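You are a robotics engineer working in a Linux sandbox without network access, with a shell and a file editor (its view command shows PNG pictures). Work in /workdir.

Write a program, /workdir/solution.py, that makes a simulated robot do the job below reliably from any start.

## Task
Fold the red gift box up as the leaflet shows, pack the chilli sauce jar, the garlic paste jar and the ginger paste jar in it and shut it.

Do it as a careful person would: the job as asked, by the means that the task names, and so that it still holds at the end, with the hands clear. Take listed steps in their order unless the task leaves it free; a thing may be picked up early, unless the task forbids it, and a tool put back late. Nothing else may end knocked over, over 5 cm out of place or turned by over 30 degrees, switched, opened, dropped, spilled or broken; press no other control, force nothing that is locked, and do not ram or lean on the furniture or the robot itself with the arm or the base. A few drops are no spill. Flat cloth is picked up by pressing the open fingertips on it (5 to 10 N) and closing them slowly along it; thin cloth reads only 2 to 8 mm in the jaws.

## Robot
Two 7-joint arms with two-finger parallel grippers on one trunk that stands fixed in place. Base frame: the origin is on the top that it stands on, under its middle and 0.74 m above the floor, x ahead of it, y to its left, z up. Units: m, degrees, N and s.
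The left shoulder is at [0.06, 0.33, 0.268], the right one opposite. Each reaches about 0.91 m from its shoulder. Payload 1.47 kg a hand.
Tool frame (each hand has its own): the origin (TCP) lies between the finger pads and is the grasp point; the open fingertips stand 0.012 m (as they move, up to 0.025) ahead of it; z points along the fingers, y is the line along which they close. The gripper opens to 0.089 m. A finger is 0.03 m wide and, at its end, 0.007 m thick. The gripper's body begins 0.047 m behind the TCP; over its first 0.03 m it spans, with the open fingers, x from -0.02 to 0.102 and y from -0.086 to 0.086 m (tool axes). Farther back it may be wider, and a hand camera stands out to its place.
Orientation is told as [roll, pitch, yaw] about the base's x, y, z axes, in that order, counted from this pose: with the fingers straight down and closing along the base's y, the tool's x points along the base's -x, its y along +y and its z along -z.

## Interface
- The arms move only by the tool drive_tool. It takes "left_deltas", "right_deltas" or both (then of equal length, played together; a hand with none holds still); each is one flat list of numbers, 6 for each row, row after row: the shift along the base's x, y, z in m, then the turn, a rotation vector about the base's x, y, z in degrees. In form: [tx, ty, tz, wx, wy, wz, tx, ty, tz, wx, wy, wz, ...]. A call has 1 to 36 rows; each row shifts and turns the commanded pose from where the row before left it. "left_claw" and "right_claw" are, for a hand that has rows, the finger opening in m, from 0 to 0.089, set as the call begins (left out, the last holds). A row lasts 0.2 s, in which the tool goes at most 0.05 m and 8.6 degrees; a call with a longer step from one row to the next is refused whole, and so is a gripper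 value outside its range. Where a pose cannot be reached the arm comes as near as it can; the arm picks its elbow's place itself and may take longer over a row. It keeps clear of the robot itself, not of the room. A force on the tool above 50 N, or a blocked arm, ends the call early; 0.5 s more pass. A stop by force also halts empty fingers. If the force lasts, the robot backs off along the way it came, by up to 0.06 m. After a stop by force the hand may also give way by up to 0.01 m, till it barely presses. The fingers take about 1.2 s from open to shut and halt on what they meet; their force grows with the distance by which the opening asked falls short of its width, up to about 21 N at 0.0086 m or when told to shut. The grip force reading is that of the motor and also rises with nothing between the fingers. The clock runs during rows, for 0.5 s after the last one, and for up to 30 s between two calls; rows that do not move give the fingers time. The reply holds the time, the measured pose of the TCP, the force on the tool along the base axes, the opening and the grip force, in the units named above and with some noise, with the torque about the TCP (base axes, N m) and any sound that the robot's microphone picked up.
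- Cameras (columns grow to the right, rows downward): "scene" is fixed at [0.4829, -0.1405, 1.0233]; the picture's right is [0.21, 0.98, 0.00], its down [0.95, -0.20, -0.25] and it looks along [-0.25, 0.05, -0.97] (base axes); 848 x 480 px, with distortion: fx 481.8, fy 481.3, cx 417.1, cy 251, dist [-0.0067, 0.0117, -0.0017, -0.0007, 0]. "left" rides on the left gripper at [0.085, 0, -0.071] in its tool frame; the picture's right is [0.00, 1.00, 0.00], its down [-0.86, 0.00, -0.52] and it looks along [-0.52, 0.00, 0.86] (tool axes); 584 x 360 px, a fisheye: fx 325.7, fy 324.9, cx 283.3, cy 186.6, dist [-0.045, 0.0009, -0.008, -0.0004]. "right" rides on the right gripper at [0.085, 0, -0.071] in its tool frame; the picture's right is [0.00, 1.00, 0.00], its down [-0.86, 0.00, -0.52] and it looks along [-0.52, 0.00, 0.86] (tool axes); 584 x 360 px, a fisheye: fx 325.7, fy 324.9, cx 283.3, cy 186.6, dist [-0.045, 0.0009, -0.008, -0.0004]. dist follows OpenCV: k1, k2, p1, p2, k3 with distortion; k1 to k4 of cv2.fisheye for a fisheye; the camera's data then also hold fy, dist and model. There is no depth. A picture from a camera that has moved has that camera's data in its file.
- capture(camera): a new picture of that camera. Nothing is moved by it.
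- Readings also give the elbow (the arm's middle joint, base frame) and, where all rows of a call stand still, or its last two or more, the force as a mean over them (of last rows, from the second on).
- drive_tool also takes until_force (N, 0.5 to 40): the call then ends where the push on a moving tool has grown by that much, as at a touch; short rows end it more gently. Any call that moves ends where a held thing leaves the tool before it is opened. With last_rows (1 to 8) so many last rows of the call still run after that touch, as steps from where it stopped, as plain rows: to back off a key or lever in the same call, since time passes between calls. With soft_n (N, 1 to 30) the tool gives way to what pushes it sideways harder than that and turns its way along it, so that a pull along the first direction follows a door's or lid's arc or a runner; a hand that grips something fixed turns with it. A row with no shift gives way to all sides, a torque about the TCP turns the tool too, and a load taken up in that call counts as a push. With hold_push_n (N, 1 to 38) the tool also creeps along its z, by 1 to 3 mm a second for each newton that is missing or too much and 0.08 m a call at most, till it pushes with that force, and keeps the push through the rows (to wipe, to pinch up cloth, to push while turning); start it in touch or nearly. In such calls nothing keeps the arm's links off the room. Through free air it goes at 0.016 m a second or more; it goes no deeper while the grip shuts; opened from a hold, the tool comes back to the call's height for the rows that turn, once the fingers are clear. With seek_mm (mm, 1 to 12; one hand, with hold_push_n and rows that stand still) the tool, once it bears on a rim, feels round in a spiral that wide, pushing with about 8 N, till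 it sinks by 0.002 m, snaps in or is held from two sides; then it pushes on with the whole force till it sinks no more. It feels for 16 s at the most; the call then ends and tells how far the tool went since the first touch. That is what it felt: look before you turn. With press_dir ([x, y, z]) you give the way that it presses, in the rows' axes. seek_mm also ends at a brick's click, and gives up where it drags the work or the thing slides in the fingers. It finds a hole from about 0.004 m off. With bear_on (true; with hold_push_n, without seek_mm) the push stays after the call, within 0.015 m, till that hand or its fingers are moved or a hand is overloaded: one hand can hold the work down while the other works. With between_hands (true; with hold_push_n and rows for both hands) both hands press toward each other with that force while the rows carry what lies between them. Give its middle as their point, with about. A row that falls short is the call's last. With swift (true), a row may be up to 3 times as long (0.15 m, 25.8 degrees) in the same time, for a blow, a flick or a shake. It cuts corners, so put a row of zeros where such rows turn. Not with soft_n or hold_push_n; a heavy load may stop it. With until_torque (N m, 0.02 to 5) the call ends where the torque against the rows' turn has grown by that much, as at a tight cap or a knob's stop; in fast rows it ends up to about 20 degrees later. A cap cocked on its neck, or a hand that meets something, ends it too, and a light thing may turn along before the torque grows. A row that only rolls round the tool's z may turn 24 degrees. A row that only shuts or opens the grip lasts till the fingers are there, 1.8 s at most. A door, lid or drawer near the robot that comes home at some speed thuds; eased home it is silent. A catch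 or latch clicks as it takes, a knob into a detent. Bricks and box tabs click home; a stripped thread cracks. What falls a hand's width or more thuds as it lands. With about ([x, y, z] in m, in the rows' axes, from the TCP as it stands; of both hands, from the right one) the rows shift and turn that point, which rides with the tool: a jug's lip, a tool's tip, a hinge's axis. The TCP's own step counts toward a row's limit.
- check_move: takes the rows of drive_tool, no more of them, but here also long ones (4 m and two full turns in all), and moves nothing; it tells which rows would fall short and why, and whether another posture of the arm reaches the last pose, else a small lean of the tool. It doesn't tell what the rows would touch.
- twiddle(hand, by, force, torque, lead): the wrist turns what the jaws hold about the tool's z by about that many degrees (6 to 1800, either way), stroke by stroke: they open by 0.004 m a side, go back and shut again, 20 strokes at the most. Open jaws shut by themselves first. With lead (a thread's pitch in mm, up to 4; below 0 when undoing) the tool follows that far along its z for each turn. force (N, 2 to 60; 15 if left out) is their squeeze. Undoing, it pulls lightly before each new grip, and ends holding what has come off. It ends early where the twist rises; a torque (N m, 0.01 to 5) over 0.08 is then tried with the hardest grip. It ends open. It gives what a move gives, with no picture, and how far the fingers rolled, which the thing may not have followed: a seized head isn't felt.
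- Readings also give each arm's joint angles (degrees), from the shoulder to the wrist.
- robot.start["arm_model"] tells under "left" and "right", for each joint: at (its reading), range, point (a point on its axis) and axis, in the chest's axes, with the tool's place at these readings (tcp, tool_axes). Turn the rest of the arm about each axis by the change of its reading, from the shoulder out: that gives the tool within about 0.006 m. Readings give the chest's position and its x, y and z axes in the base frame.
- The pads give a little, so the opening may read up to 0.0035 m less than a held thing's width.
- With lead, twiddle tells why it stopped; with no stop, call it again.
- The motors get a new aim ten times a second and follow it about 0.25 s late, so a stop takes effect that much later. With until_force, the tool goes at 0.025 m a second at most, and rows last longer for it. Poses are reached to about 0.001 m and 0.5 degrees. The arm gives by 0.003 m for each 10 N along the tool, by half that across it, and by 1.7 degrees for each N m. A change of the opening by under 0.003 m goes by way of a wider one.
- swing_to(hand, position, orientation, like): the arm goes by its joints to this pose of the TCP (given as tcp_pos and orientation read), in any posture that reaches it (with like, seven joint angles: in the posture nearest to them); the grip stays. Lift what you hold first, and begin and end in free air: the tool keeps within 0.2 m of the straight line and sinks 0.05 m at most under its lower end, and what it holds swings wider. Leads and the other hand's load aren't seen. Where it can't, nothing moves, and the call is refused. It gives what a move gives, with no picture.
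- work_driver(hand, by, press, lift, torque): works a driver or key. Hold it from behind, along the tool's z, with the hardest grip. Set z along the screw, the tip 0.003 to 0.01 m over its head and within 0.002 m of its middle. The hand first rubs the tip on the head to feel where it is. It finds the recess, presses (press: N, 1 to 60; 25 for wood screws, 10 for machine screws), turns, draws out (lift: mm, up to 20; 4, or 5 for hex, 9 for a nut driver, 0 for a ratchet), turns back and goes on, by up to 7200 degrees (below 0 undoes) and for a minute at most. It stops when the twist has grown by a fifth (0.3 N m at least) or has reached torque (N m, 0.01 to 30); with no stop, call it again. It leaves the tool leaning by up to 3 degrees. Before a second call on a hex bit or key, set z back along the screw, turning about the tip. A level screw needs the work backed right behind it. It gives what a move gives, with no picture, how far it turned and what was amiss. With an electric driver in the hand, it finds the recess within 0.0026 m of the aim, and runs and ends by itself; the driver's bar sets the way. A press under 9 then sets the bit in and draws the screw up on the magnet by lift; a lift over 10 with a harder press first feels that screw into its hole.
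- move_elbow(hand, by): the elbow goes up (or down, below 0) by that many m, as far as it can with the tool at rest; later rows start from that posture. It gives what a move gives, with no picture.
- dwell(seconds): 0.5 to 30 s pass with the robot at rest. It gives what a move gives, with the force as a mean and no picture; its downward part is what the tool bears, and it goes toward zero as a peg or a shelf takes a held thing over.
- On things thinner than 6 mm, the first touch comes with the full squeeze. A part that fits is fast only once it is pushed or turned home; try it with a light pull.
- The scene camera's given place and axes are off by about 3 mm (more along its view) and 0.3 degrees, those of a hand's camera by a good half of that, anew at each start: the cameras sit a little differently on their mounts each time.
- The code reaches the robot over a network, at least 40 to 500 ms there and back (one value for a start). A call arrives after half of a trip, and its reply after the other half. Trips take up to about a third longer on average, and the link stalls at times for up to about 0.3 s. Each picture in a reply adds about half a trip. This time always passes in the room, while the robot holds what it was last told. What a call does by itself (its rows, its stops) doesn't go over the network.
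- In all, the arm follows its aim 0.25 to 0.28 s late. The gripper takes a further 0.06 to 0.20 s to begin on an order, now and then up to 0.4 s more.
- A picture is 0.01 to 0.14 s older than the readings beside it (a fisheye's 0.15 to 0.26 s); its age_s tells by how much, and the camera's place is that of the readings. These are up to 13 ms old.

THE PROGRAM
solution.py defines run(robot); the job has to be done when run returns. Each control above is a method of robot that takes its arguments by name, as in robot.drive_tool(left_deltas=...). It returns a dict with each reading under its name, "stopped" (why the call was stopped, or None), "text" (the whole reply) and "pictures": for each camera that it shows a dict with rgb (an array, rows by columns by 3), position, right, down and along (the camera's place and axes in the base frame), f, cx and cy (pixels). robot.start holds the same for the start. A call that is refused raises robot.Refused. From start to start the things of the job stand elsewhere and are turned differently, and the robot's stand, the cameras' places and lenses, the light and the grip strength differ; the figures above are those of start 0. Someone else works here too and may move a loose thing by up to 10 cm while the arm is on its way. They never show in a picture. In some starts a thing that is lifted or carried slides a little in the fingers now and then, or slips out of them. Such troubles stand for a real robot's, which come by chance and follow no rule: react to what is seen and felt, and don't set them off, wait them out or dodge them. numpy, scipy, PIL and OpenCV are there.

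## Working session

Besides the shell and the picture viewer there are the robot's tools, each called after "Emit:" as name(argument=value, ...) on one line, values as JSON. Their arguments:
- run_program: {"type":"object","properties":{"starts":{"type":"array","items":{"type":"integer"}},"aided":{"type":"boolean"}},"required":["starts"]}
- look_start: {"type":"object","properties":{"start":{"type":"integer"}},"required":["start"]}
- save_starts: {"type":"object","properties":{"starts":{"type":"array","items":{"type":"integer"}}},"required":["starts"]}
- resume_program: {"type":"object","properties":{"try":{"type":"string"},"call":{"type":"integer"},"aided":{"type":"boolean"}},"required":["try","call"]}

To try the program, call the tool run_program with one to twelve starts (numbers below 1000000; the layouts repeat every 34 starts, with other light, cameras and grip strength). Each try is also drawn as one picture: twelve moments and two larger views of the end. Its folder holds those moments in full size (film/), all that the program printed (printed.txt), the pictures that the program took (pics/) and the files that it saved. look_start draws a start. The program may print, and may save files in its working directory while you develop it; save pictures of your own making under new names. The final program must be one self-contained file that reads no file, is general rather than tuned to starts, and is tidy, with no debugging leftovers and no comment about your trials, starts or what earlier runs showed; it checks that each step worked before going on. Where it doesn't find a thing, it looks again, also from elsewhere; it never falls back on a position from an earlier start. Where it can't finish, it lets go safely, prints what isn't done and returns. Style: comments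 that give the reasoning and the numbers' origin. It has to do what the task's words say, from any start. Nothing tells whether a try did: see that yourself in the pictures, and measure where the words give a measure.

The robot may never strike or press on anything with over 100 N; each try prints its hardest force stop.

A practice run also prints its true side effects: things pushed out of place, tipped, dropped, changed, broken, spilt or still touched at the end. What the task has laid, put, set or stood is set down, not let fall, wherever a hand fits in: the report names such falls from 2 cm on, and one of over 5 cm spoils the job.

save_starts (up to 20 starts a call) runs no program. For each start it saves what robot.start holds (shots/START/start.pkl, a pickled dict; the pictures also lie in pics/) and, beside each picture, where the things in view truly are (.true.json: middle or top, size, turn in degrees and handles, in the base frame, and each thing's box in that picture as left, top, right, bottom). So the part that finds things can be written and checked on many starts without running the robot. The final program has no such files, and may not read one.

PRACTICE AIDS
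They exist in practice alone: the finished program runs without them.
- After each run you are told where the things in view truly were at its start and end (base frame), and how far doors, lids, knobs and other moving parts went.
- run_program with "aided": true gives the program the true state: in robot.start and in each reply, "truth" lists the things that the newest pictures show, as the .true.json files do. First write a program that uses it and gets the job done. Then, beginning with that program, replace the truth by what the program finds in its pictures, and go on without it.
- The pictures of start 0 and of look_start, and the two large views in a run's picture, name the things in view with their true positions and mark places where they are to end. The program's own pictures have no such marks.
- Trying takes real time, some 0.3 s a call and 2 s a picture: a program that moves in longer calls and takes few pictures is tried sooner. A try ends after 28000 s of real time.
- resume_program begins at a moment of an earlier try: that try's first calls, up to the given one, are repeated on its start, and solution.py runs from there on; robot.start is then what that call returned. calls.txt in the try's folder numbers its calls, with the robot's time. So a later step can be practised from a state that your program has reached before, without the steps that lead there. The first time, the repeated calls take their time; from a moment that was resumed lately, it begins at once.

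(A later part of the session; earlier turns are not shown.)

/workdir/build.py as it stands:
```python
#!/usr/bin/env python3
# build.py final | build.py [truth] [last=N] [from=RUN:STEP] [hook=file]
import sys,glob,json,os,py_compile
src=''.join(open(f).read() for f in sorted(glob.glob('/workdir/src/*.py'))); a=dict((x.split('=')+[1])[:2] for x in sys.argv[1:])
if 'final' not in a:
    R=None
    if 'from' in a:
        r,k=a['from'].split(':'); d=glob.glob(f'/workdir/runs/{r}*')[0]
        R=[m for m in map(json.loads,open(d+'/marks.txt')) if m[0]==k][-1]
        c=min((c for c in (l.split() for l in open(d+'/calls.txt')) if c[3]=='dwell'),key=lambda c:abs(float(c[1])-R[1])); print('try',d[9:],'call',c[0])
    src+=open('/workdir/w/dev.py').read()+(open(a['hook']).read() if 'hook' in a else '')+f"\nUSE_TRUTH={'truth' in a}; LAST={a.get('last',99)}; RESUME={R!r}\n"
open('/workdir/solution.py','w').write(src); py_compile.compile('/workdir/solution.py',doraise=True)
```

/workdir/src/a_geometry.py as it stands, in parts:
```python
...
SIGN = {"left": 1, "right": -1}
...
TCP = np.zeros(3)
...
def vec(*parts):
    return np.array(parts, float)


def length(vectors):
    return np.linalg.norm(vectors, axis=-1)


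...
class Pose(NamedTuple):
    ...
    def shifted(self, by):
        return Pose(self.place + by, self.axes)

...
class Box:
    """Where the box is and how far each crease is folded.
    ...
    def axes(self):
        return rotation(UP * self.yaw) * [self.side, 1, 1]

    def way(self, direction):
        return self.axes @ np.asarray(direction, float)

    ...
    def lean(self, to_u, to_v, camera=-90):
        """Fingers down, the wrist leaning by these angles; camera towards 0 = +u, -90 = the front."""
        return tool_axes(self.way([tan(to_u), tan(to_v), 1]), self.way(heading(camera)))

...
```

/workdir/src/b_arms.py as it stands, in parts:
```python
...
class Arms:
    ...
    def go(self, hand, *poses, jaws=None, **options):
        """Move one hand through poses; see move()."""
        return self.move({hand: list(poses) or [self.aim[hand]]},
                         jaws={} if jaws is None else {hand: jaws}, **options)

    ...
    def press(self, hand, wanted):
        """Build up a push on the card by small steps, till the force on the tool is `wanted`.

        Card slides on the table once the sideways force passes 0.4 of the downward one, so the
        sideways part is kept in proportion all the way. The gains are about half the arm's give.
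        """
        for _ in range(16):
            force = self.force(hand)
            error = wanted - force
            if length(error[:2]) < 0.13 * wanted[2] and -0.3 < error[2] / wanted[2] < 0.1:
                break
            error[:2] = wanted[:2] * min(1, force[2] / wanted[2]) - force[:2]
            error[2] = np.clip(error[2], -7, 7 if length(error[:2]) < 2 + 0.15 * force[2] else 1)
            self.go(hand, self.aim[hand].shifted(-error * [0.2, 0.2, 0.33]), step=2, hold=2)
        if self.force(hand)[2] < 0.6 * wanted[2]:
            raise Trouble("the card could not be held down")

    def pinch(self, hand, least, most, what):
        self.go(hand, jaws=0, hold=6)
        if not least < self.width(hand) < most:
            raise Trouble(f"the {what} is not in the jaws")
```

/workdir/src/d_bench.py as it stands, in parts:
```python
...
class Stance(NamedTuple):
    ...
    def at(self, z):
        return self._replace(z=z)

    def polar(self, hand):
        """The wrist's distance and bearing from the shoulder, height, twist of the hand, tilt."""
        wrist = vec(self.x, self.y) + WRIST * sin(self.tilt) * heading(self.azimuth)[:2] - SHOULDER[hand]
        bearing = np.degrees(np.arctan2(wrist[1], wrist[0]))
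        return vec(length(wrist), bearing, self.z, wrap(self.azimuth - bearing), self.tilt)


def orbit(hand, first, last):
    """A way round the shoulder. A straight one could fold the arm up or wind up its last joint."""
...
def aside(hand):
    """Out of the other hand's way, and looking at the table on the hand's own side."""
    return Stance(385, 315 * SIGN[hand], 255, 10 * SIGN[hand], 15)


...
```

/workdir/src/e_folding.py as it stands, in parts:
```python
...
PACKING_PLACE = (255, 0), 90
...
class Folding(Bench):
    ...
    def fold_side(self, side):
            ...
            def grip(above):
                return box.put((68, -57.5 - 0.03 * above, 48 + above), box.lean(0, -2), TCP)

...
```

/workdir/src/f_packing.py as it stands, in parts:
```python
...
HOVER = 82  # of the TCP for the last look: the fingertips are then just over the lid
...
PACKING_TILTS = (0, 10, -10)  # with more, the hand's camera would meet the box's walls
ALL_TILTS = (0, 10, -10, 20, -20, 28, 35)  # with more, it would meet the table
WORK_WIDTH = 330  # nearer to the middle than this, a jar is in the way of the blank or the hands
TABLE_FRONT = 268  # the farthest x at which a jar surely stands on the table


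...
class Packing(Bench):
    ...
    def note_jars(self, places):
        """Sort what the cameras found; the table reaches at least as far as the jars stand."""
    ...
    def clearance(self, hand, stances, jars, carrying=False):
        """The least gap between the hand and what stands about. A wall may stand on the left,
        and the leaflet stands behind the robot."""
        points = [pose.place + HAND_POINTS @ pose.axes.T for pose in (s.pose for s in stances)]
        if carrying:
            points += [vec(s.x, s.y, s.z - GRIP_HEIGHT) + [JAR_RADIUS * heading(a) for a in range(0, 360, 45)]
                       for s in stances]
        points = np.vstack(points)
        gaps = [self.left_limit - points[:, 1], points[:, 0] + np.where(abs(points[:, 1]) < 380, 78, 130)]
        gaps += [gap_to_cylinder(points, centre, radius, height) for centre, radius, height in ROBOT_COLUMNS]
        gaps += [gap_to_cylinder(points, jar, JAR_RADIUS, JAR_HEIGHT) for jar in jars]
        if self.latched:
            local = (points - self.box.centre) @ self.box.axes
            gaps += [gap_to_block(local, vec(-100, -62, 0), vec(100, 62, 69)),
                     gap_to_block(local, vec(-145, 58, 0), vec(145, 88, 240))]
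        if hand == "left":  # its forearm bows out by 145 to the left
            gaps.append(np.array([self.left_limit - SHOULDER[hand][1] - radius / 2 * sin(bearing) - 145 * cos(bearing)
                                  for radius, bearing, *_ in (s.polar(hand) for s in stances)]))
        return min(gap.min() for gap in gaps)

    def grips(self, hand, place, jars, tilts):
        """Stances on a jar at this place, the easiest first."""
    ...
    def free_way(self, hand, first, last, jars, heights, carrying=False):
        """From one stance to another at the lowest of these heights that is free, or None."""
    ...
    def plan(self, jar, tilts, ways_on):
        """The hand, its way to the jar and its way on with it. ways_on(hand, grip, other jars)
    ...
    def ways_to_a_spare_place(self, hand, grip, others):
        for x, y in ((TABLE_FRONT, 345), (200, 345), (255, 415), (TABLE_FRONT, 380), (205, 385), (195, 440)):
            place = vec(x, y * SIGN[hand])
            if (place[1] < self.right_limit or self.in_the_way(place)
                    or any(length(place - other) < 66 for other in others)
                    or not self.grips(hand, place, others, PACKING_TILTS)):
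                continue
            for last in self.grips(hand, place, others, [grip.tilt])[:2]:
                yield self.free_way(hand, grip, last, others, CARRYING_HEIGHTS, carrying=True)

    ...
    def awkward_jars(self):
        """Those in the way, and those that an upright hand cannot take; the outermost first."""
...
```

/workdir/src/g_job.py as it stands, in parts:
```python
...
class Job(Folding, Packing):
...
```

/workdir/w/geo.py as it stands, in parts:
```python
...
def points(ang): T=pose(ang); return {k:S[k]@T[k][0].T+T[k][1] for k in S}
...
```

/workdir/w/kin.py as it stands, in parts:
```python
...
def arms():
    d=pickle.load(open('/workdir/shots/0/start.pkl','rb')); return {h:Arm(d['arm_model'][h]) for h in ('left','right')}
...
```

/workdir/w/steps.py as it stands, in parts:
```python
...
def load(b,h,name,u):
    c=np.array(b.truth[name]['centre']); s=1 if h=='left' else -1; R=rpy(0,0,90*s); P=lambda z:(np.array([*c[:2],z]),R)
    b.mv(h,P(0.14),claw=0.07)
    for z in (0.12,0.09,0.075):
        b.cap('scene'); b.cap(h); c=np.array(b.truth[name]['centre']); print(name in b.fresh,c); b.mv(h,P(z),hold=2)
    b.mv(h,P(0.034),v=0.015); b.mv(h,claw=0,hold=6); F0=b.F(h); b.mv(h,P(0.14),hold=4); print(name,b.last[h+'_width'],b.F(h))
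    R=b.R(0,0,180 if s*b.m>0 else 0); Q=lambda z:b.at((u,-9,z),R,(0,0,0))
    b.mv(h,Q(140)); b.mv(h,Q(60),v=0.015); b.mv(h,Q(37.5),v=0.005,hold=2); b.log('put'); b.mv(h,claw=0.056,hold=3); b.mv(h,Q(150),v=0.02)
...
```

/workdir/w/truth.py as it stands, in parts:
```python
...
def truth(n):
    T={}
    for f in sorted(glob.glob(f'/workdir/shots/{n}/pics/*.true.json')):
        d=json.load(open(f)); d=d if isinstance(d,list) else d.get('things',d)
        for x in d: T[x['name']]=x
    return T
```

```bash
cd /workdir && sed -n 105,260p w/steps.py; grep -n "def R(" -A6 w/lib.py; cat w/e18.py
```

```text
    if sg>0: b.mv(A,b.at((-200,-10,100),R),b.at((-200,100,70),R),claw=0); b.mv(A,(p+b.D(-0.03,0,0.02),R),(p,R),v=0.015)
    else: b.mv(A,(p+[0,0,0.075],R),claw=0); b.mv(A,(p,R),v=0.015)
    b.log('at')
    b.mv(A,*[ps(t) for t in np.linspace(0,90,7)],v=0.012)
    b.mv(A,*[ps(t) for t in np.linspace(90,tmax,8)[1:]],v=0.012,hold=2); b.log('max','scene')
    b.mv(A,*[ps(t) for t in np.linspace(tmax,80,7)[1:]],v=0.012); b.mv(A,b.rel(A,-45,0,70)); b.log('rel','scene')
def to_work(b,m):
    A,B=b.mirror(b.m); b.unpin(B,110); b.mv(B,(np.array([0.33,0.24*b.m,0.18]),b.cmd[B][1])); b.cap('scene'); b.box()
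    g=lambda up:wall_grip(b,up=up,psi=86)
    b.mv(A,b.at((-120,-90,130),b.R(0,-5,-45)),g(70),claw=0.04); b.mv(A,g(0),v=0.015); b.mv(A,claw=0,hold=5); print('grip',b.last[A+'_width'])
    assert b.last[A+'_width']>0.0015
    drag(b,A,*work_pose(m),psi=86); b.mv(A,claw=0.04,hold=3); b.mv(A,g(80),b.at((-130,-90,140),b.R(0,-5,-90))); b.log('moved','scene')
    A,B=b.mirror(m); pin_floor(b,B)

def carry(b,h,c,yaw,n=4):
    """the hand that holds the box slides it"""
    p,R=b.cmd[h]; c0,y0=b.c,b.yaw; W=[]
    for t in np.linspace(0,1,n+1)[1:]:
        Q=rv([0,0,t*(yaw-y0)]); W.append((c0+t*(np.array(c)-c0)+Q@(p-c0),Q@R))
    b.mv(h,*W,v=0.012,w=4); b.setbox(c,yaw)
def side_pose(m): return [0.275,0,0],90+12*m
def take_front(b):
    A,B=b.mirror(b.m); R=b.R(0,-2,0); g=lambda up:b.at((68,-57.5-up*0.03,48+up),R,(0,0,0))
    b.mv(B,b.at((100,-90,130),b.R(0,-5,-70)),g(70),claw=0.05); b.mv(B,g(0),v=0.015); b.mv(B,claw=0,hold=5); print('grip',b.last[B+'_width'],b.last[B+'_joint angles'],b.last[B+'_elbow'])
def side(b,pivot):
    A,B=b.mirror(b.m); v=-3
    R=b.R(0,0,-90); sy=np.sign(R[:,1]@b.D(1,0,0)); Y=(0,sy*6.5,TIP*1000)
    hold=b.cmd[B]; o=b.P(pivot,0,0); Q=rv(np.cross(b.D(-1,0,0),[0,0,1])*np.degrees(36/(pivot+233)))
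    R=b.R(-28,-5,-90)
    b.go({A:[b.at((-262,v,120),R,Y),b.at((-255,v,40),R,Y)],B:[hold,(o+Q@(hold[0]-o),Q@hold[1])]},claw={A:0})
    b.mv(A,b.at((-248,v,10),R,Y),b.at((-226,v,10),R,Y),v=0.012)
    def plate(t,r): return (-98.3-r*cos(t)-1.5*sin(t),v,1.5+r*sin(t)-1.5*cos(t))
    b.go({A:b.at(plate(13,126),R,Y),B:(hold[0]-[0,0,0.001],hold[1])},v=0.008)
    b.mv(A,*[b.at(plate(t,r),b.R(-l,-5,-90),Y) for t,r,l in ((25,124,28),(40,122,28),(55,120,26),(67,117,22),(79,114,16),(91,112,10))],v=0.012,hold=2); b.log('90','scene')
def roll_in(b,lean=25,v=10,d=42):
    A,B=b.mirror(b.m); R=b.R(0,0,-90); sy=np.sign(R[:,1]@b.D(1,0,0))
    def over(g,d,l,f): return b.at((-98.3+d*sin(g)-1.5*cos(g),v,66.6+d*cos(g)+1.5*sin(g)),b.R(-l,-f,-90),(14.5,sy*31.5,22.8))
    b.mv(A,over(15,44,15,8),claw=0.05,hold=4)
    b.mv(A,*[over(*x) for x in ((30,44,15,12),(45,44,12,16),(60,44,8,20),(75,46,4,lean))],v=0.008)
    R=b.R(0,-lean,-90)
    E=(14.5,0,24); say=lambda t:b.log(f'{t} {b.last["time_s"]} {b.loc(A,E)[2]} {b.last[A+"_width"]} {b.last[A+"_grip_force"]}','scene')
    for a,d in ((0,42),(30,43),(48,46),(63,51)):
        u=-92.5+d*cos(a)+1.5*sin(a); z=68.5-d*sin(a)+1.5*cos(a); w=u+100.7
        b.mv(A,b.at((-100.7+w/2,v,z),R,E),claw=w/1000,v=0.005,hold=2)
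    say('arc'); b.clicks=0
    for u,z,w in ((-90,27,17),(-94,33,8),(-95,36,0)):
        b.mv(A,b.at((u,v,z),R,E),claw=w/1000,v=0.001,hold=2); say('close')
        if b.last[A+'_width']<0.013: break
    b.mv(A,b.at((-95,v,12),R,E),claw=0.0115,v=0.004,hold=2)
    for z in (7,4.5,2.5,0.5,-1.5,-3):
        if b.clicks>=2 or b.F(A)[2]>22: break
        b.mv(A,b.at((-95,v,z),R,E),v=0.003,hold=2); say(z)
    b.mv(A,claw=0,hold=6); say('clamp')
    b.mv(A,b.at((-95,v,b.loc(A,E)[2]+0.5),R,E),v=0.002,hold=2); say('up')
def upright(b):
    A,B=b.mirror(b.m); R=b.R(-4,0,-90); E=(14.5,0,TIP*1000)
    b.mv(A,b.at((-190,0,170),R),b.at(bw(65,-190,141),R,E),b.at(bw(65,-125,141),R,E),claw=0)
    b.mv(A,b.at(bw(80,-125,141),R,E),b.at(bw(98,-125,141),R,E),v=0.01,hold=2); b.log('upright','scene')
    b.mv(A,b.at(bw(76,-125,141),R,E),v=0.01); b.mv(A,b.at(bw(72,-190,141),R,E),b.at((-230,0,150),R)); b.log('rel','scene',A)
def swap_sides(b):
    A,B=b.mirror(b.m); b.mv(B,claw=0.04,hold=3); b.mv(B,b.rel(B,0,0,80),b.at((170,-60,170),b.R(5,-5,-50)),b.at((230,0,170),b.R(10,-5,-90)))
    carry(b,A,*side_pose(-b.m)); b.log('swapped','scene'); return b.mirror(-b.m)

LID=109.4
def lidpt(l,u,s,d=0,bw=85):
    """l: lid's lean from upright (forward +); s along the lid, d off its inner face"""
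    return np.array([u,56.5+65*cos(bw)-s*sin(l)-d*cos(l),1.5+65*sin(bw)+s*cos(l)-d*sin(l)])
def wing_at(b,w,up=0,hw=None,l=-2):
    hw=w if hw is None else hw; e=lambda w:np.array([-cos(w),-sin(w),0])
    R=aim(-b.D(*(e(hw)*tan(13)+[0,0,1])),b.D(*e(hw)))
    return b.at(lidpt(l,-87.5,66+up,0,87)+e(w)*37,R)
def flap_at(b,l,f,u=-40,out=0):
    e=np.array([0,-sin(f),cos(f)]); return b.at(lidpt(l,u,LID)+e*(16+out),aim(-b.D(*e),b.D(-1,0,0)))
def fork_at(b,l,up=0,u=-25,w=40,drop=11,tilt=0,bw=88):
    t=l+tilt; R=aim(-b.D(0,-sin(t),cos(t)),b.D(-1,0,0)); sy=np.sign(R[:,1]@b.D(0,cos(t),sin(t)))
    return b.at(lidpt(l,u,LID-drop+up,-1.5,bw),R,(0,sy*w/2,23.5))
def hold_pose(b,up=0): return b.at((95,2-0.5*up,42+up),b.R(0,-35,-90))
def hold_side(b):
    A,B=b.mirror(b.m); b.mv(B,hold_pose(b,110),hold_pose(b,50),claw=0.034); b.mv(B,hold_pose(b),v=0.015); b.mv(B,claw=0,hold=5); print('grip',b.last[B+'_width'])
def let_side(b):
    A,B=b.mirror(b.m); b.mv(B,claw=0.03,hold=3); b.mv(B,b.back(B,60),b.at((190,-70,170),b.R(0,-5,-90)))
def wing(b,top=130):
    A,B=b.mirror(b.m)
    b.mv(A,b.at((-165,-10,200),b.R(0,-5,-125)),wing_at(b,-5,50,25),claw=0.06); b.mv(A,wing_at(b,-5,0,25),v=0.015); b.mv(A,wing_at(b,20,0,25),claw=0,v=0.003,hold=3); print('grip',b.last[A+'_width'])
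    b.mv(A,*[wing_at(b,w) for w in np.linspace(25,top,8)],v=0.012,hold=2); b.log('wmax','scene')
    b.mv(A,*[wing_at(b,w) for w in np.linspace(top,72,5)[1:]],v=0.015); b.mv(A,claw=0.03,hold=3); b.mv(A,wing_at(b,72,50),b.at((-180,-50,200),b.R(0,-5,-90))); b.log('wrel','scene')
def wing_pose(m): return [0.255,0.04*m,0],90+27*m
def load(b,h,name,u):
    c=np.array(b.truth[name]['centre']); s=1 if h=='left' else -1; R=rpy(0,0,90*s); P=lambda z:(np.array([*c[:2],z]),R)
    b.mv(h,P(0.14),claw=0.07)
    for z in (0.12,0.09,0.075):
        b.cap('scene'); b.cap(h); c=np.array(b.truth[name]['centre']); print(name in b.fresh,c); b.mv(h,P(z),hold=2)
    b.mv(h,P(0.034),v=0.015); b.mv(h,claw=0,hold=6); F0=b.F(h); b.mv(h,P(0.14),hold=4); print(name,b.last[h+'_width'],b.F(h))
    R=b.R(0,0,180 if s*b.m>0 else 0); Q=lambda z:b.at((u,-9,z),R,(0,0,0))
    b.mv(h,Q(140)); b.mv(h,Q(60),v=0.015); b.mv(h,Q(37.5),v=0.005,hold=2); b.log('put'); b.mv(h,claw=0.056,hold=3); b.mv(h,Q(150),v=0.02)
def flap(b):
    A,B=b.mirror(b.m)
    b.mv(A,b.at((-170,-20,270),b.R(0,-5,-135)),flap_at(b,-5,-5,out=65),claw=0.064); b.mv(A,flap_at(b,-5,-5),v=0.015); b.mv(A,claw=0,hold=6); print('grip',b.last[A+'_width'])
    b.mv(A,*[flap_at(b,l,f) for l,f in zip(np.linspace(-5,-20,9),np.linspace(-5,95,9))],v=0.012,hold=2); b.log('flap','scene')
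    b.mv(A,*[flap_at(b,l,f) for l,f in zip(np.linspace(-20,5,4),np.linspace(95,65,4))],v=0.012,hold=2); b.log('flap','scene')
    b.mv(A,claw=0.035,hold=3); b.mv(A,flap_at(b,5,65,out=70)); b.log('flap rel','scene')
def shut(b):
    A,B=b.mirror(b.m)
    b.mv(A,b.at((-25,-10,240),fork_at(b,25)[1]),fork_at(b,-4,45,w=44),claw=0.044); b.mv(A,fork_at(b,-4,w=44),v=0.008,hold=2); b.log('fork','scene')
    let_side(b)
    l0=-4
    for l in (15,30,45,58,66):
        b.mv(A,*[fork_at(b,x,w=44) for x in np.linspace(l0,l,4)[1:]],v=0.008,hold=2); l0=l; b.log(f'l{l}','scene')
def wings_at(b,w,l=0,hw=None,out=0,lean=30,r=35,s=70,bw=87):
    """poses of both hands on their wings"""
    hw=w if hw is None else hw; up=np.array([0,-sin(l),cos(l)]); n=np.array([0,-cos(l),-sin(l)]); P={}
    for h,sg in zip(b.mirror(b.m),(-1,1)):
        e=lambda w:np.array([sg*cos(w),0,0])+n*sin(w); ax=up*cos(lean)+e(hw)*sin(lean)
        P[h]=b.at(lidpt(l,sg*87.5,s,0,bw)+e(w)*r+ax*out,aim(-b.D(*ax),b.D(*e(hw))))
    return P
def both(b,*P,**kw): return b.go({h:[p[h] for p in P] for h in OTHER},**kw)
def wings(b,top=46):
    A,B=b.mirror(b.m); J=lambda w:{A:w,B:w}
    W=lambda w,l=-3,hw=None,out=0,lean=30,r=36,s=68,bw=84:wings_at(b,w,l,hw,out,lean,r,s,bw)
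    both(b,{A:b.at((-150,-40,200),b.R(0,-20,-110)),B:b.at((150,-40,200),b.R(0,-20,-70))},W(0,hw=42,out=50),claw=J(0.06))
    both(b,W(0,hw=42),v=0.015,hold=2); b.log('at','scene'); print(b.last[A+'_joint angles'],b.last[B+'_joint angles'])
    both(b,W(38,hw=42),claw=J(0),v=0.003,hold=3); print('grip',b.last[A+'_width'],b.last[B+'_width']); b.log('gripped','scene')
    both(b,*[W(w,l,lean=a,bw=bw) for w,l,a,bw in zip(np.linspace(42,92,5),np.linspace(-3,5,5),np.linspace(30,35,5),np.linspace(84,87,5))],v=0.012,hold=2); b.log('92','scene')
    l0=5
    for l in (20,33,top):
        both(b,*[W(92,x,lean=np.interp(x,[5,45],[35,30]),bw=87) for x in np.linspace(l0,l,4)[1:]],v=0.008,hold=2); l0=l; b.log(f'l{l}','scene')
    b.mark('tilted')
    for h in (B,A):
        b.mv(h,claw=0.016,hold=3); b.mv(h,b.back(h,70),v=0.015); b.log('off','scene')
def fork(b,l,f,r=41,up=0,u=-38):
    half=(180-f)/2; t=l-half; ax=np.array([0,-sin(t),cos(t)])
    return b.at(lidpt(l,u,LID,0,88)+ax*(1.5/sin(half)-r*cos(half)+up),aim(-b.D(*ax),b.D(-1,0,0)),(0,0,22)),2*r*sin(half)/1000
def on_lid(b,l,gap=0,u=52,s=88):
    R=b.R(np.interp(l,[65,85],[25,8]),-np.interp(l,[45,90],[-10,5]),-90); n=R.T@b.D(0,cos(l),sin(l))
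    return b.at(lidpt(l,u,s,-1.5-gap-14.5*abs(n[0])-6.5*abs(n[1]),88),R)
def tuck(b):
    A,B=b.mirror(b.m)
    b.mv(B,claw=0.016,hold=3); b.mv(B,b.back(B,70),v=0.015); b.mv(B,b.at((150,-70,190),b.R(10,-30,-90)),b.at((100,10,200),on_lid(b,45)[1]),on_lid(b,45,25),claw=0)
    b.mv(B,on_lid(b,45),v=0.008,hold=2); b.log('on lid','scene')
    b.mv(A,claw=0.016,hold=3); b.mv(A,b.back(A,70),v=0.015); b.log('off','scene')
    b.mv(A,b.at((-130,-80,200),b.R(0,-25,-120)),fork(b,45,60,up=55)[0],claw=0.076)
    for l,f in ((45,60),(46,78),(47,92),(49,103),(52,112)):
        p,w=fork(b,l,f); b.mv(A,p,claw=w,v=0.008,hold=2); b.log(f'fork {l} {f} {b.last[A+"_width"]}','scene')
    for l in (58,65):
        b.go({A:fork(b,l,112)[0],B:on_lid(b,l)},v=0.005,hold=2); b.log(f'fork {l}','scene')
    b.mark('tucked')
    b.mv(A,claw=0.065,hold=3); b.mv(A,fork(b,65,112,up=60)[0],b.at((-170,-30,220),b.R(0,-10,-140))); b.log('fork off','scene')
    for l in (72,80,86,90,92,94):
        b.mv(B,on_lid(b,l),v=0.005,hold=2); b.log(f'press {l}','scene')
        if b.F(B)[2]>15: break
    b.mv(B,b.back(B,25),v=0.003); b.mv(B,b.at((170,-40,200),b.R(0,-5,-90))); b.log('end','scene'); b.r.dwell(seconds=10); b.log('later','scene',B)
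82:    def R(s,lu,lv,cam):
83-        """fingers down, top of the hand leaning lu, lv degrees; camera towards angle cam (0=+u, 90=+v)"""
84-        return aim(-s.D(tan(lu),tan(lv),1),s.D(cos(cam),sin(cam),0))
85-    def at(s,q,R,off=(0,0,TIP*1000)): return (s.P(*q)-R@np.array(off)/1000,R)
86-    def loc(s,h,off=(0,0,TIP*1000)):
87-        p,R=s.pose(h); return np.round(s.B.T@(p+R@np.array(off)/1000-s.c)*1000,1)
88-    def angles(s):
def run(robot):
    b=Bot(robot); home(b); import time
    def rows(h,P):
        p,R=b.cmd[h]; o=[]
        for q,Q in P: o+=list(q-p)+list(Rot.from_matrix(Q@R.T).as_rotvec(degrees=True)); p,R=q,Q
        return [float(x) for x in o]
    def G(x,y,z,az,t):
        d=np.array([cos(az),sin(az),0]); return np.array([x,y,z]),aim(-(d*sin(t)+np.array([0,0,cos(t)])),d)
    seen=set()
    def chk(h,x,y,az,t):
        o=robot.check_move(**{h+'_deltas':rows(h,[G(x,y,0.1,az,t),G(x,y,0.034,az,t)])}); tx=o['text']
        key=''.join(c for c in tx if c.isalpha())
        if key not in seen: seen.add(key); print('TXT',(x,y,az,t),{k:v for k,v in o.items() if k!='text'},tx[:420])
        return '.' if 'short' not in tx or 'no row' in tx.lower() else 'X'
    for x,y,azs in ((0.268,0.345,(0,-90)),(0.23,0.345,(0,)),(0.2,0.345,(0,)),(0.097,0.223,(-30,-60,-90)),(-0.005,0.228,(-45,-75,-105)),(0.009,0.091,(-10,-45,-75)),(0.036,0.223,(-45,-75)),(0.092,0.541,(0,45,80)),(-0.004,0.499,(45,80,110))):
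        print(x,y,*[f'{az}:'+''.join(chk('left',x,y,az,t) for t in (0,10,20,30,40)) for az in azs])
    b.mv('left',(np.array([0.42,0.36,0.25]),rpy(0,0,160)))
    for x,y,azs in ((0.097,0.223,(30,60,90)),(-0.005,0.228,(30,60,90)),(0.036,0.2,(30,60,90))):
        print('R',x,y,*[f'{az}:'+''.join(chk('right',x,y,az,t) for t in (0,10,20,30,40)) for az in azs])
```

```bash
cd /workdir && python3 - <<'E'
p='src/e_folding.py'; s=open(p).read()
s=s.replace("box.lean(0, -2), TCP)","box.lean(0, -2, camera=0), TCP)")
open(p,'w').write(s)
p='src/b_arms.py'; s=open(p).read()
a=s.index("        Card slides on the table once"); b=s.index("        if self.force(hand)[2] < 0.6")
s=s[:a]+'''        Card slides on the table once the sideways force passes 0.4 of the downward one, so the
        sideways part is kept in proportion all the way. The arm gives by 0.1 to 0.5 mm for each
        newton, depending on its posture, so the gain adapts.
        """
        gain, missing = 0.17, 0.0
        for _ in range(18):
            force = self.force(hand)
            error = wanted - force
            if length(error[:2]) < 0.15 * wanted[2] and -0.35 < error[2] / wanted[2] < 0.1:
                break
            if missing * error[2] < -20:
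                gain = max(0.05, gain / 2)
            elif missing * error[2] > 0 and abs(missing - error[2]) < 4:
                gain = min(0.35, gain * 1.3)
            missing = error[2]
            error[:2] = wanted[:2] * min(1, force[2] / wanted[2]) - force[:2]
            error[2] = np.clip(error[2], -7, 7 if length(error[:2]) < 2 + 0.2 * force[2] else 1)
            self.go(hand, self.aim[hand].shifted(-gain * error * [0.6, 0.6, 1]), step=2, hold=2)
'''+s[b:]
open(p,'w').write(s)
E
cat w/truth.py; cat w/kin.py; python3 - <<'E'
import json,glob
for n in range(34):
    T={}
    for f in glob.glob(f'/workdir/shots/{n}/pics/*.true.json'):
        d=json.load(open(f)); d=d if isinstance(d,list) else d.get('things',d)
        for x in d: T[x['name']]=x
    b=T.get('red gift box')
    print(n,b and ([round(c*1000) for c in b['centre'][:2]],b['yaw']),[(k[:2],*[round(c*1000) for c in x['centre'][:2]]) for k,x in T.items() if 'gift box' not in k])
E
```

```text
import json,glob,numpy as np
def truth(n):
    T={}
    for f in sorted(glob.glob(f'/workdir/shots/{n}/pics/*.true.json')):
        d=json.load(open(f)); d=d if isinstance(d,list) else d.get('things',d)
        for x in d: T[x['name']]=x
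    return T
import numpy as np, pickle
from scipy.spatial.transform import Rotation as Rot
def rodr(a,t):
    K=np.array([[0,-a[2],a[1]],[a[2],0,-a[0]],[-a[1],a[0],0]]); return np.eye(3)+np.sin(t)*K+(1-np.cos(t))*K@K
class Arm:
    def __init__(s,m,chest=(0,0,0.2679)):
        s.at=np.array(m['at']); s.rng=np.array(m['range']); s.pt=np.array(m['point'])+chest
        s.ax=np.array(m['axis']); s.ax/=np.linalg.norm(s.ax,axis=1)[:,None]
        s.tcp=np.array(m['tcp'])+chest; s.R=np.array(m['tool_axes']).T
    def fk(s,q):
        R=np.eye(3); t=np.zeros(3); P=[];A=[]
        for i in range(7):
            P.append(R@s.pt[i]+t); A.append(R@s.ax[i])
            Q=rodr(s.ax[i],np.radians(q[i]-s.at[i])); t=t+R@(s.pt[i]-Q@s.pt[i]); R=R@Q
        return R@s.tcp+t,R@s.R,np.array(P),np.array(A)
    def ik(s,p,R,q0,bias=None,n=80):
        q=np.array(q0,float)
        for it in range(n):
            pp,RR,P,A=s.fk(q)
            e=np.r_[p-pp,0.3*Rot.from_matrix(R@RR.T).as_rotvec()]
            J=np.vstack([np.cross(A,pp-P).T,0.3*A.T])
            Ji=J.T@np.linalg.inv(J@J.T+1e-5*np.eye(6)); d=Ji@e
            if bias is not None and it<n-10: d+=(np.eye(7)-Ji@J)@np.radians(bias(q))*0.3
            d*=min(1,0.3/(np.abs(d).max()+1e-12))
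            q=np.clip(q+np.degrees(d),s.rng[:,0]+2,s.rng[:,1]-2)
            if bias is None and np.linalg.norm(e)<1e-5: break
        return q,np.linalg.norm(e)
def arms():
    d=pickle.load(open('/workdir/shots/0/start.pkl','rb')); return {h:Arm(d['arm_model'][h]) for h in ('left','right')}
if __name__=='__main__':
    import sys; sys.path.insert(0,'/workdir/w'); from lib import *
    np.set_printoptions(precision=3,suppress=True)
    A=arms()
    for h in A:
        print(h,A[h].fk(np.zeros(7)))
        for s in (1,4,7):
            d=pickle.load(open(f'/workdir/shots/{s}/start.pkl','rb')); p,R,P,_=A[h].fk(d[h+'_joint angles']); print(p-d[h+'_tcp_pos'],P[3]-d[h+'_elbow'])
        for yaw in (0,90,180,270):
            q,e=A[h].ik(np.array([0.28,0,0.03]),rpy(0,0,yaw),[50,0,0,110,0,70,0],bias=lambda q:np.array([0,0,-q[2],0,0,0,0]))
            print(yaw,q.round(),e,A[h].fk(q)[2][3])
0 ([251, -59], 88.0) [('ch', 97, 223), ('ga', 310, 214), ('gi', 270, -418)]
1 ([81, -163], -83.0) [('ch', 363, -459), ('ga', 22, -480), ('gi', 184, 200)]
2 ([247, -183], 73.0) [('ch', 64, 182), ('ga', 176, 149), ('gi', 194, -553)]
3 ([228, -85], 73.0) [('ch', 277, 185), ('ga', 101, 232), ('gi', 226, -417)]
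4 ([264, -21], 99.0) [('ch', 220, 286), ('ga', 348, 202), ('gi', 108, -225)]
5 ([212, 105], 91.0) [('ch', 280, 383), ('ga', 350, 283), ('gi', 252, -320)]
6 ([284, -133], 108.0) [('ch', 285, 204), ('ga', 127, 213), ('gi', 308, -416)]
7 ([271, 104], 108.0) [('ch', 332, 442), ('ga', 227, 437), ('gi', 85, -189)]
8 ([210, 102], 105.0) [('ch', 237, 387), ('ga', 357, 287), ('gi', 132, -200)]
9 ([174, -34], 51.0) [('ch', 291, 341), ('ga', 342, 253), ('gi', 274, -328)]
10 ([259, -89], 118.0) [('ch', 340, 157), ('ga', 158, 197), ('gi', 171, -427)]
11 ([241, -53], 81.0) [('ch', 181, 286), ('ga', 329, 294), ('gi', 164, -561)]
12 ([219, -43], 60.0) [('ch', 256, 339), ('ga', 296, 213), ('gi', 280, -372)]
13 ([186, -88], 99.0) [('ch', 287, 149), ('ga', 62, 118), ('gi', 198, -611)]
14 ([233, 119], 97.0) [('ch', 304, 372), ('ga', -13, 450), ('gi', 9, -91)]
15 ([185, 155], 113.0) [('ch', 303, 363), ('ga', 160, 538), ('gi', 104, -154)]
16 ([242, -114], 70.0) [('ch', 352, 127), ('ga', 287, 235), ('gi', 349, -325)]
17 ([271, -60], 130.0) [('ch', 130, 166), ('ga', 360, 249), ('gi', 193, -465)]
18 ([242, 118], 95.0) [('ch', 293, 371), ('ga', 92, 541), ('gi', 239, -172)]
19 ([191, 81], 96.0) [('ch', -5, 228), ('ga', 187, 428), ('gi', 64, -205)]
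20 ([163, -21], 115.0) [('ch', 228, 235), ('ga', 36, 223), ('gi', 226, -364)]
21 ([246, 187], 110.0) [('ch', 264, 411), ('ga', 158, 532), ('gi', 199, -318)]
22 ([283, 22], 78.0) [('ch', 225, 300), ('ga', 29, 215), ('gi', 251, -313)]
23 ([165, -139], 57.0) [('ch', 196, 246), ('ga', 261, 125), ('gi', 249, -393)]
24 ([239, -197], 125.0) [('ch', 200, 135), ('ga', 72, 169), ('gi', 273, -514)]
25 ([260, -34], 93.0) [('ch', 269, 340), ('ga', 19, 179), ('gi', 51, -228)]
26 ([184, 90], 82.0) [('ch', 289, 363), ('ga', 136, 468), ('gi', 209, -179)]
27 ([227, -56], 119.0) [('ch', 258, 222), ('ga', 220, 320), ('gi', 234, -360)]
28 ([257, -137], 82.0) [('ch', 252, 204), ('ga', 77, 220), ('gi', -4, -499)]
29 ([272, -147], 118.0) [('ch', 234, 186), ('ga', 179, 261), ('gi', 274, -460)]
30 ([228, -103], 102.0) [('ch', 291, 145), ('ga', 95, 178), ('gi', 272, -419)]
31 ([216, 115], 84.0) [('ch', 356, 301), ('ga', 269, 414), ('gi', 331, -362)]
32 ([186, -85], 75.0) [('ch', 295, 238), ('ga', 195, 277), ('gi', 188, -426)]
33 ([259, 8], 102.0) [('ch', 113, 177), ('ga', 340, 270), ('gi', 300, -341)]
```

```bash
cd /workdir && ./build.py truth >/dev/null; cat > w/plan_test.py <<'E'
import sys,pickle,time,glob; sys.path.insert(0,'/workdir/w')
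from truth import truth
exec(''.join(open(f).read() for f in sorted(glob.glob('/workdir/src/*.py'))))
class R:
    start=pickle.load(open('/workdir/shots/0/start.pkl','rb')); Refused=KeyError
for n in ([int(a) for a in sys.argv[1:]] or range(34)):
    T=truth(n); b=T['red gift box']; job=Job(R); job.box=Box(np.array(b['centre'][:2])*1000,b['yaw'])
    job.arms.can_follow=lambda h,p:True
    job.note_jars([np.array(x['centre'][:2])*1000 for k,x in T.items() if k.endswith('jar')])
    out=[]; t=time.time()
    for it in range(6):
        aw=job.awkward_jars()
        if not aw: break
        for jar in aw:
            p=job.plan(jar,ALL_TILTS,job.ways_to_a_spare_place)
            if p:
                g=p[1][-1]; e=p[2][-1]; out.append(f"{p[0][0]}({g.x:.0f},{g.y:.0f} az{g.azimuth:.0f} t{g.tilt:.0f})>({e.x:.0f},{e.y:.0f})")
                job.jars=[j if j is not jar else vec(e.x,e.y) for j in job.jars]; break
        else:
            out.append('FAIL '+str([(j.round().tolist(),[len(job.grips(h,j,[o for o in job.jars if o is not j],ALL_TILTS)) for h in SIGN]) for j in aw])); break
    job.latched={1,-1}; job.box=Box(*PACKING_PLACE)
    for it in range(5):
        if not job.jars: break
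        for jar in sorted(job.jars,key=lambda j:-j[0]):
            p=job.plan(jar,PACKING_TILTS,job.ways_into_the_box)
            if p:
                g=p[1][-1]; e=p[2][-1]; out.append(f"P{p[0][0]}t{g.tilt:.0f}")
                job.jars=[j for j in job.jars if j is not jar]; job.packed.append((job.box.axes.T@(vec(e.x,e.y,0)-job.box.centre))[:2]); break
        else: out.append('PACKFAIL '+str(np.round(job.jars).tolist())); break
    print(n,*out,f'{time.time()-t:.1f}s',flush=True)
E
python3 w/plan_test.py
```

```text
0 l(310,214 az330 t0)>(268,345) l(97,223 az285 t28)>(255,415) Prt0 Plt10 Plt10 0.3s
1 l(184,200 az315 t10)>(268,345) Prt0 Plt10 Prt10 0.2s
2 l(176,149 az300 t10)>(268,345) l(64,182 az300 t20)>(255,415) Plt10 Plt10 Prt0 0.3s
3 l(277,185 az330 t0)>(268,345) l(101,232 az300 t35)>(255,415) Plt10 Plt10 Prt10 0.2s
4 l(348,202 az330 t0)>(268,345) l(220,286 az15 t20)>(255,415) r(108,-225 az60 t28)>(268,-345) Plt10 Prt10 Plt10 0.3s
5 l(350,283 az345 t10)>(205,385) r(252,-320 az0 t10)>(268,-345) Plt0 Prt10 Plt10 0.4s
6 l(285,204 az330 t0)>(268,345) l(127,213 az300 t28)>(255,415) Prt0 Plt10 Plt10 0.3s
7 r(85,-189 az75 t20)>(268,-345) Plt0 Prt10 Plt10 0.2s
8 l(357,287 az345 t10)>(195,440) r(132,-200 az60 t20)>(268,-345) Prt10 Plt10 Plt10 0.4s
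9 l(342,253 az345 t0)>(255,415) r(274,-328 az0 t10)>(268,-345) Plt0 Prt10 Plt10 0.3s
10 l(340,157 az330 t0)>(268,345) l(158,197 az300 t20)>(255,415) Plt10 Plt10 Prt10 0.2s
11 l(329,294 az345 t0)>(268,345) l(181,286 az0 t28)>(255,415) Plt10 Plt10 Prt0 0.3s
12 l(296,213 az330 t0)>(255,415) Prt0 Plt10 Plt10 0.2s
13 l(287,149 az315 t0)>(268,345) l(62,118 az285 t0)>(255,415) Plt10 Plt10 Prt0 0.3s
14 l(9,-91 az300 t20)>(195,440) FAIL [([-13.0, 450.0], [0, 0])] Plt0 Plt10 PACKFAIL [[-13.0, 450.0]] 0.2s
15 r(104,-154 az75 t10)>(268,-345) Plt0 Prt10 Plt0 0.2s
16 l(352,127 az330 t0)>(268,345) r(349,-325 az0 t0)>(255,-415) l(287,235 az330 t0)>(255,415) Plt10 Plt10 Prt10 0.3s
17 l(360,249 az345 t0)>(268,345) l(130,166 az300 t10)>(255,415) Plt10 Plt10 Prt10 0.2s
18 l(293,371 az15 t0)>(255,415) r(239,-172 az45 t0)>(268,-345) Prt10 Plt10 Plt10 0.3s
19 r(64,-205 az75 t28)>(268,-345) FAIL [([-5.0, 228.0], [0, 0])] Prt10 Plt10 PACKFAIL [[-5.0, 228.0]] 0.2s
20 l(228,235 az330 t10)>(268,345) l(36,223 az255 t20)>(255,415) Plt10 Plt10 Prt10 0.2s
21 r(199,-318 az0 t20)>(268,-345) FAIL [([264.0, 411.0], [116, 0])] Prt10 Plt10 Plt0 0.6s
22 r(251,-313 az0 t10)>(268,-345) l(225,300 az345 t20)>(268,345) l(29,215 az285 t20)>(255,415) Plt10 Prt10 Plt10 0.3s
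23 l(261,125 az315 t0)>(268,345) l(196,246 az300 t20)>(255,415) Plt10 Plt10 Prt10 0.3s
24 l(200,135 az300 t0)>(268,345) l(72,169 az300 t20)>(255,415) Prt0 Plt10 Plt10 0.3s
25 r(51,-228 az75 t28)>(268,-345) l(19,179 az315 t28)>(255,415) Plt10 Prt10 Plt10 0.2s
26 r(209,-179 az45 t10)>(268,-345) Plt0 Prt10 Plt10 0.2s
27 l(258,222 az330 t0)>(255,415) l(220,320 az30 t20)>(268,345) Plt10 Plt10 Prt10 0.2s
28 l(252,204 az330 t0)>(268,345) l(77,220 az285 t28)>(255,415) Plt10 Plt10 Prt10 0.2s
29 l(234,186 az315 t0)>(268,345) l(179,261 az300 t28)>(255,415) Prt0 Plt10 Plt10 0.2s
30 l(291,145 az315 t0)>(268,345) l(95,178 az285 t20)>(255,415) Prt0 Plt10 Plt10 0.3s
31 l(356,301 az0 t10)>(195,440) Prt0 Plt0 Plt10 0.3s
32 l(295,238 az345 t0)>(268,345) l(195,277 az0 t20)>(255,415) Plt10 Plt10 Prt10 0.2s
33 l(340,270 az345 t0)>(268,345) l(113,177 az285 t20)>(255,415) Prt0 Plt10 Plt10 0.3s
```

```bash
cd /workdir && python3 -c "
import cv2,glob,numpy as np
ims=[cv2.imread(glob.glob(f'shots/{n}/pics/*scene.png')[0]) for n in (14,19,1,21)]
ims=[cv2.resize(i,(848,480)) for i in ims]
cv2.imwrite('w/v.png',np.vstack([np.hstack(ims[:2]),np.hstack(ims[2:])]))"
```

```text
(no output)
```

View /workdir/w/v.png

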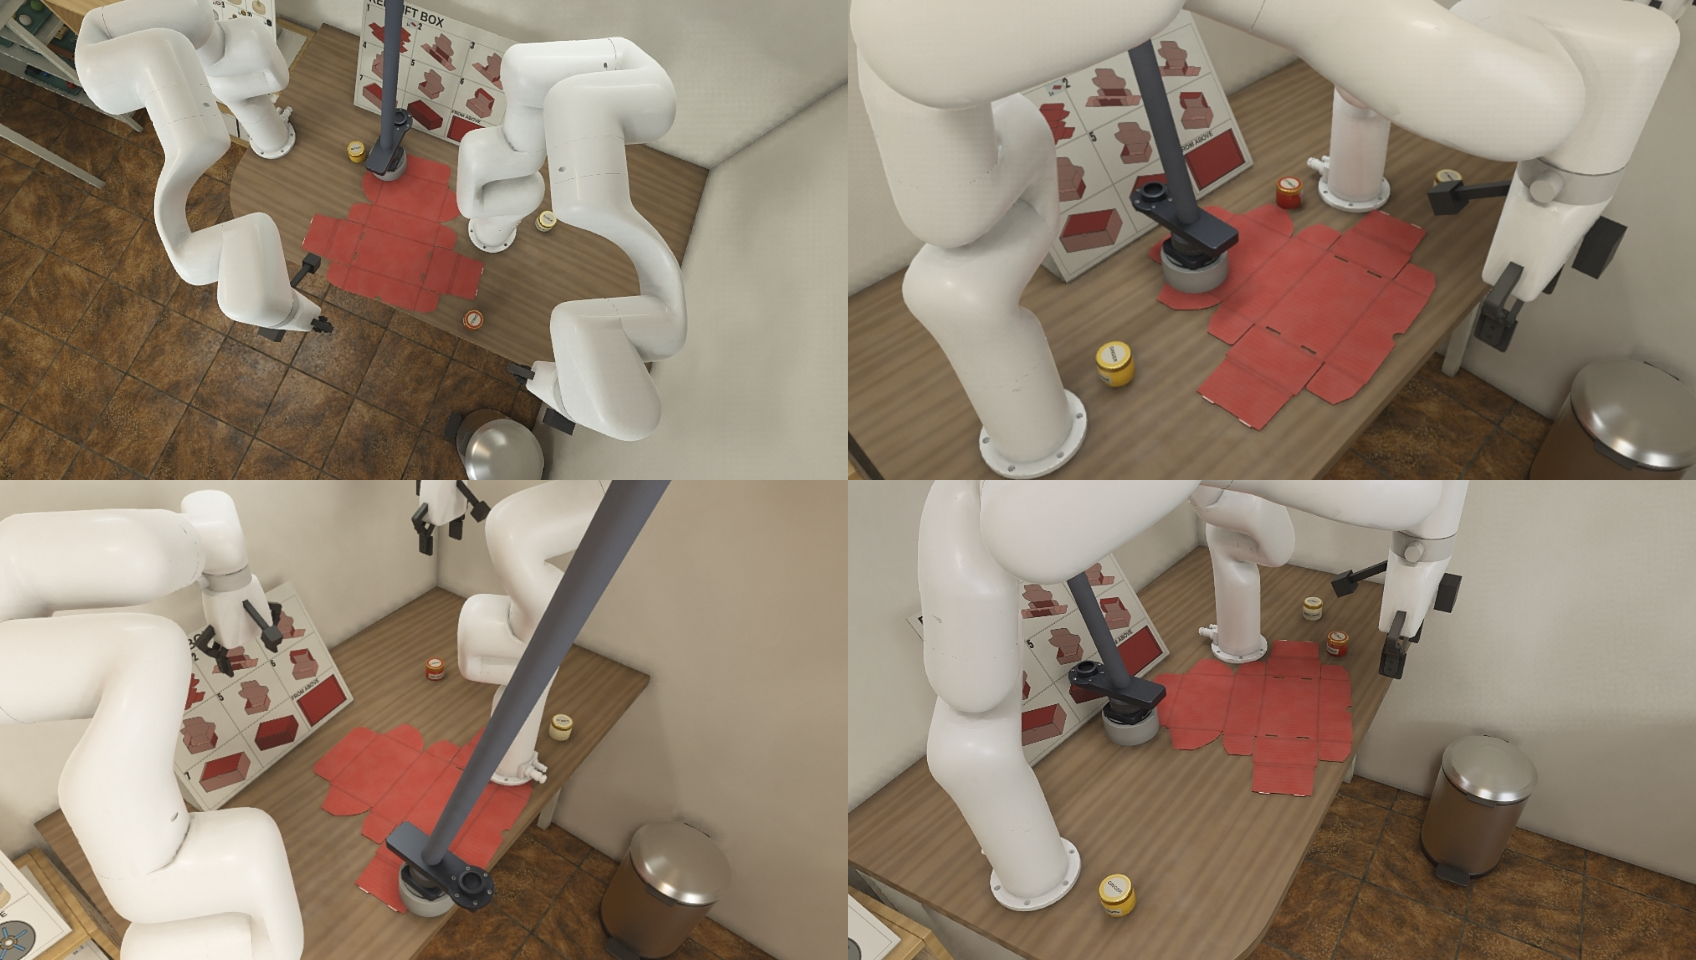

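```bash
cd /workdir && python3 - <<'E'
p='src/f_packing.py'; s=open(p).read()
s=s.replace("ALL_TILTS = (0, 10, -10, 20, -20, 28, 35)","ALL_TILTS = (0, 10, -10, 15, 20, -20, 28, 35)")
s=s.replace('''        gaps = [self.left_limit - points[:, 1], points[:, 0] + np.where(abs(points[:, 1]) < 380, 78, 130)]
''','''        behind = np.where(abs(points[:, 1]) < 380, np.minimum(78 + points[:, 2] / 4, 150), 150)
        gaps = [self.left_limit - points[:, 1], points[:, 0] + behind]
''').replace("and the leaflet stands behind the robot.","and the leaflet leans against another behind the robot.")
s=s.replace("((TABLE_FRONT, 345), (200, 345), (255, 415), (TABLE_FRONT, 380), (205, 385), (195, 440))","SPARE_PLACES")
s=s.replace("TABLE_FRONT = 268  # the farthest x at which a jar surely stands on the table\n","""# Beside the work and in easy reach; x = 268 is the farthest at which a jar surely stands on the table.
SPARE_PLACES = ((268, 345), (200, 345), (255, 415), (268, 380), (205, 385), (195, 440), (268, 485), (215, 500))
""")
open(p,'w').write(s)
E
python3 w/plan_test.py 14 19 21 18 7 8 15 26 31 5 22 28 25
```

```text
14 l(9,-91 az285 t20)>(195,440) FAIL [([-13.0, 450.0], [2, 0])] Plt0 Plt10 PACKFAIL [[-13.0, 450.0]] 0.3s
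19 r(64,-205 az75 t28)>(268,-345) r(-5,228 az255 t10)>(205,-385) Prt10 Prt10 Plt10 0.7s
21 l(264,411 az15 t10)>(268,485) r(199,-318 az0 t20)>(268,-345) Plt0 Prt10 Plt0 0.3s
18 l(293,371 az15 t0)>(255,415) r(239,-172 az45 t0)>(268,-345) Prt10 Plt10 Plt10 0.3s
7 r(85,-189 az75 t20)>(268,-345) Plt0 Prt10 Plt10 0.2s
8 l(357,287 az345 t10)>(195,440) r(132,-200 az60 t20)>(268,-345) Prt10 Plt10 Plt10 0.7s
15 r(104,-154 az75 t15)>(268,-345) Plt0 Prt10 Plt0 0.2s
26 r(209,-179 az45 t10)>(268,-345) Plt0 Prt10 Plt10 0.2s
31 l(356,301 az0 t10)>(195,440) Prt0 Plt0 Plt10 0.8s
5 l(350,283 az345 t10)>(205,385) r(252,-320 az0 t10)>(268,-345) Plt0 Prt10 Plt10 0.7s
22 r(251,-313 az0 t10)>(268,-345) l(225,300 az345 t15)>(268,345) l(29,215 az285 t20)>(255,415) Plt10 Prt10 Plt10 0.4s
28 l(252,204 az330 t0)>(268,345) l(77,220 az285 t28)>(255,415) Plt10 Plt10 Prt10 0.2s
25 r(51,-228 az75 t28)>(268,-345) l(19,179 az315 t28)>(255,415) Plt10 Prt10 Plt10 0.3s
```

```bash
cd /workdir && cat > /tmp/t.py <<'E'
import sys; sys.argv=['x','99']
src=open('/workdir/w/plan_test.py').read().split('for n in')[0]; exec(src)
for n,jar,others in ((14,(-13,450),[(304,372),(195,440)]),(19,(-5,228),[(187,428),(268,-345)])):
    T=truth(n); b=T['red gift box']; job=Job(R); job.box=Box(np.array(b['centre'][:2])*1000,b['yaw'])
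    job.arms.can_follow=lambda h,p:True
    job.note_jars([np.array(x['centre'][:2])*1000 for k,x in T.items() if k.endswith('jar')])
    jar=vec(*jar); others=[vec(*o) for o in others]; h='left'
    for g in job.grips(h,jar,others,ALL_TILTS)[:8]:
        w=job.free_way(h,aside(h),g.at(HOVER),others+[jar],(130,200,275))
        print(n,g.azimuth,g.tilt,g.polar(h).round(),round(job.clearance(h,[g],others)),bool(w),[bool(x) for x in job.ways_to_a_spare_place(h,g,others)])
        if not w:
            for z in (130,275): print('   ',[round(job.clearance(h,[s],others)) for s in orbit(h,aside(h).at(max(z,255)),g.at(z))])
E
python3 /tmp/t.py; python3 - <<'E'
import pickle,numpy as np
d=pickle.load(open('/workdir/shots/0/start.pkl','rb'))['arm_model']['left']; print(d['range']); print(np.round(d['point'],3).tolist()); print(np.round(d['axis'],2).tolist(),d['at'])
E
```

```text
14 135 15 [203. 126.  34.   9.  15.] 7 False [False, False]
    [62, -3, -59, -84, -85, -69, -39, 7]
    [62, -3, -59, -84, -85, -69, -39, 7]
14 150 15 [199. 130.  34.  20.  15.] 5 False [False, False]
    [61, -9, -63, -85, -86, -69, -31, 5]
    [61, -9, -63, -85, -86, -69, -31, 5]
19 240 20 [ 205. -121.   34.    1.   20.] 6 False [False, False, False, False, False, False, True, True, True, True]
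    [145, 167, 108, 57, -5, -6, 27]
    [145, 167, 123, 57, -5, -6, 27]
19 270 20 [ 197. -109.   34.   19.   20.] 9 False [False, True, True, False, False, False, True, True, True, True]
    [139, 165, 123, 74, 40, -9, 15]
    [139, 165, 136, 74, 40, -9, 15]
19 285 20 [ 189. -103.   34.   28.   20.] 6 False [True, False, True, True, True, True, True, True, False, False]
    [144, 153, 98, 54, 30, 6]
    [144, 153, 111, 54, 30, 6]
19 105 -20 [ 189. -103.   34. -152.  -20.] 5 False [False, False, False, False, False, False]
    [144, 181, 123, 6, 10, 5]
    [144, 181, 123, 6, 10, 6]
[[-175.0, 175.0], [-116.0, 118.0], [-175.0, 175.0], [-3.0, 181.0], [-175.0, 175.0], [-95.0, 178.0], [-175.0, 175.0]]
[[0.06, 0.33, 0.0], [0.06, 0.33, 0.0], [0.014, 0.369, 0.287], [0.06, 0.346, 0.297], [0.371, 0.186, 0.269], [0.371, 0.186, 0.269], [0.438, 0.15, 0.172]]
[[0.0, 0.0, -1.0], [0.64, 0.77, 0.0], [0.16, -0.13, -0.98], [0.45, 0.89, -0.05], [-0.84, 0.45, 0.3], [0.47, 0.88, 0.0], [0.0, 0.0, 1.0]] [40.04, -11.97, -13.26, 119.05, -2.86, 72.63, -152.1]
```

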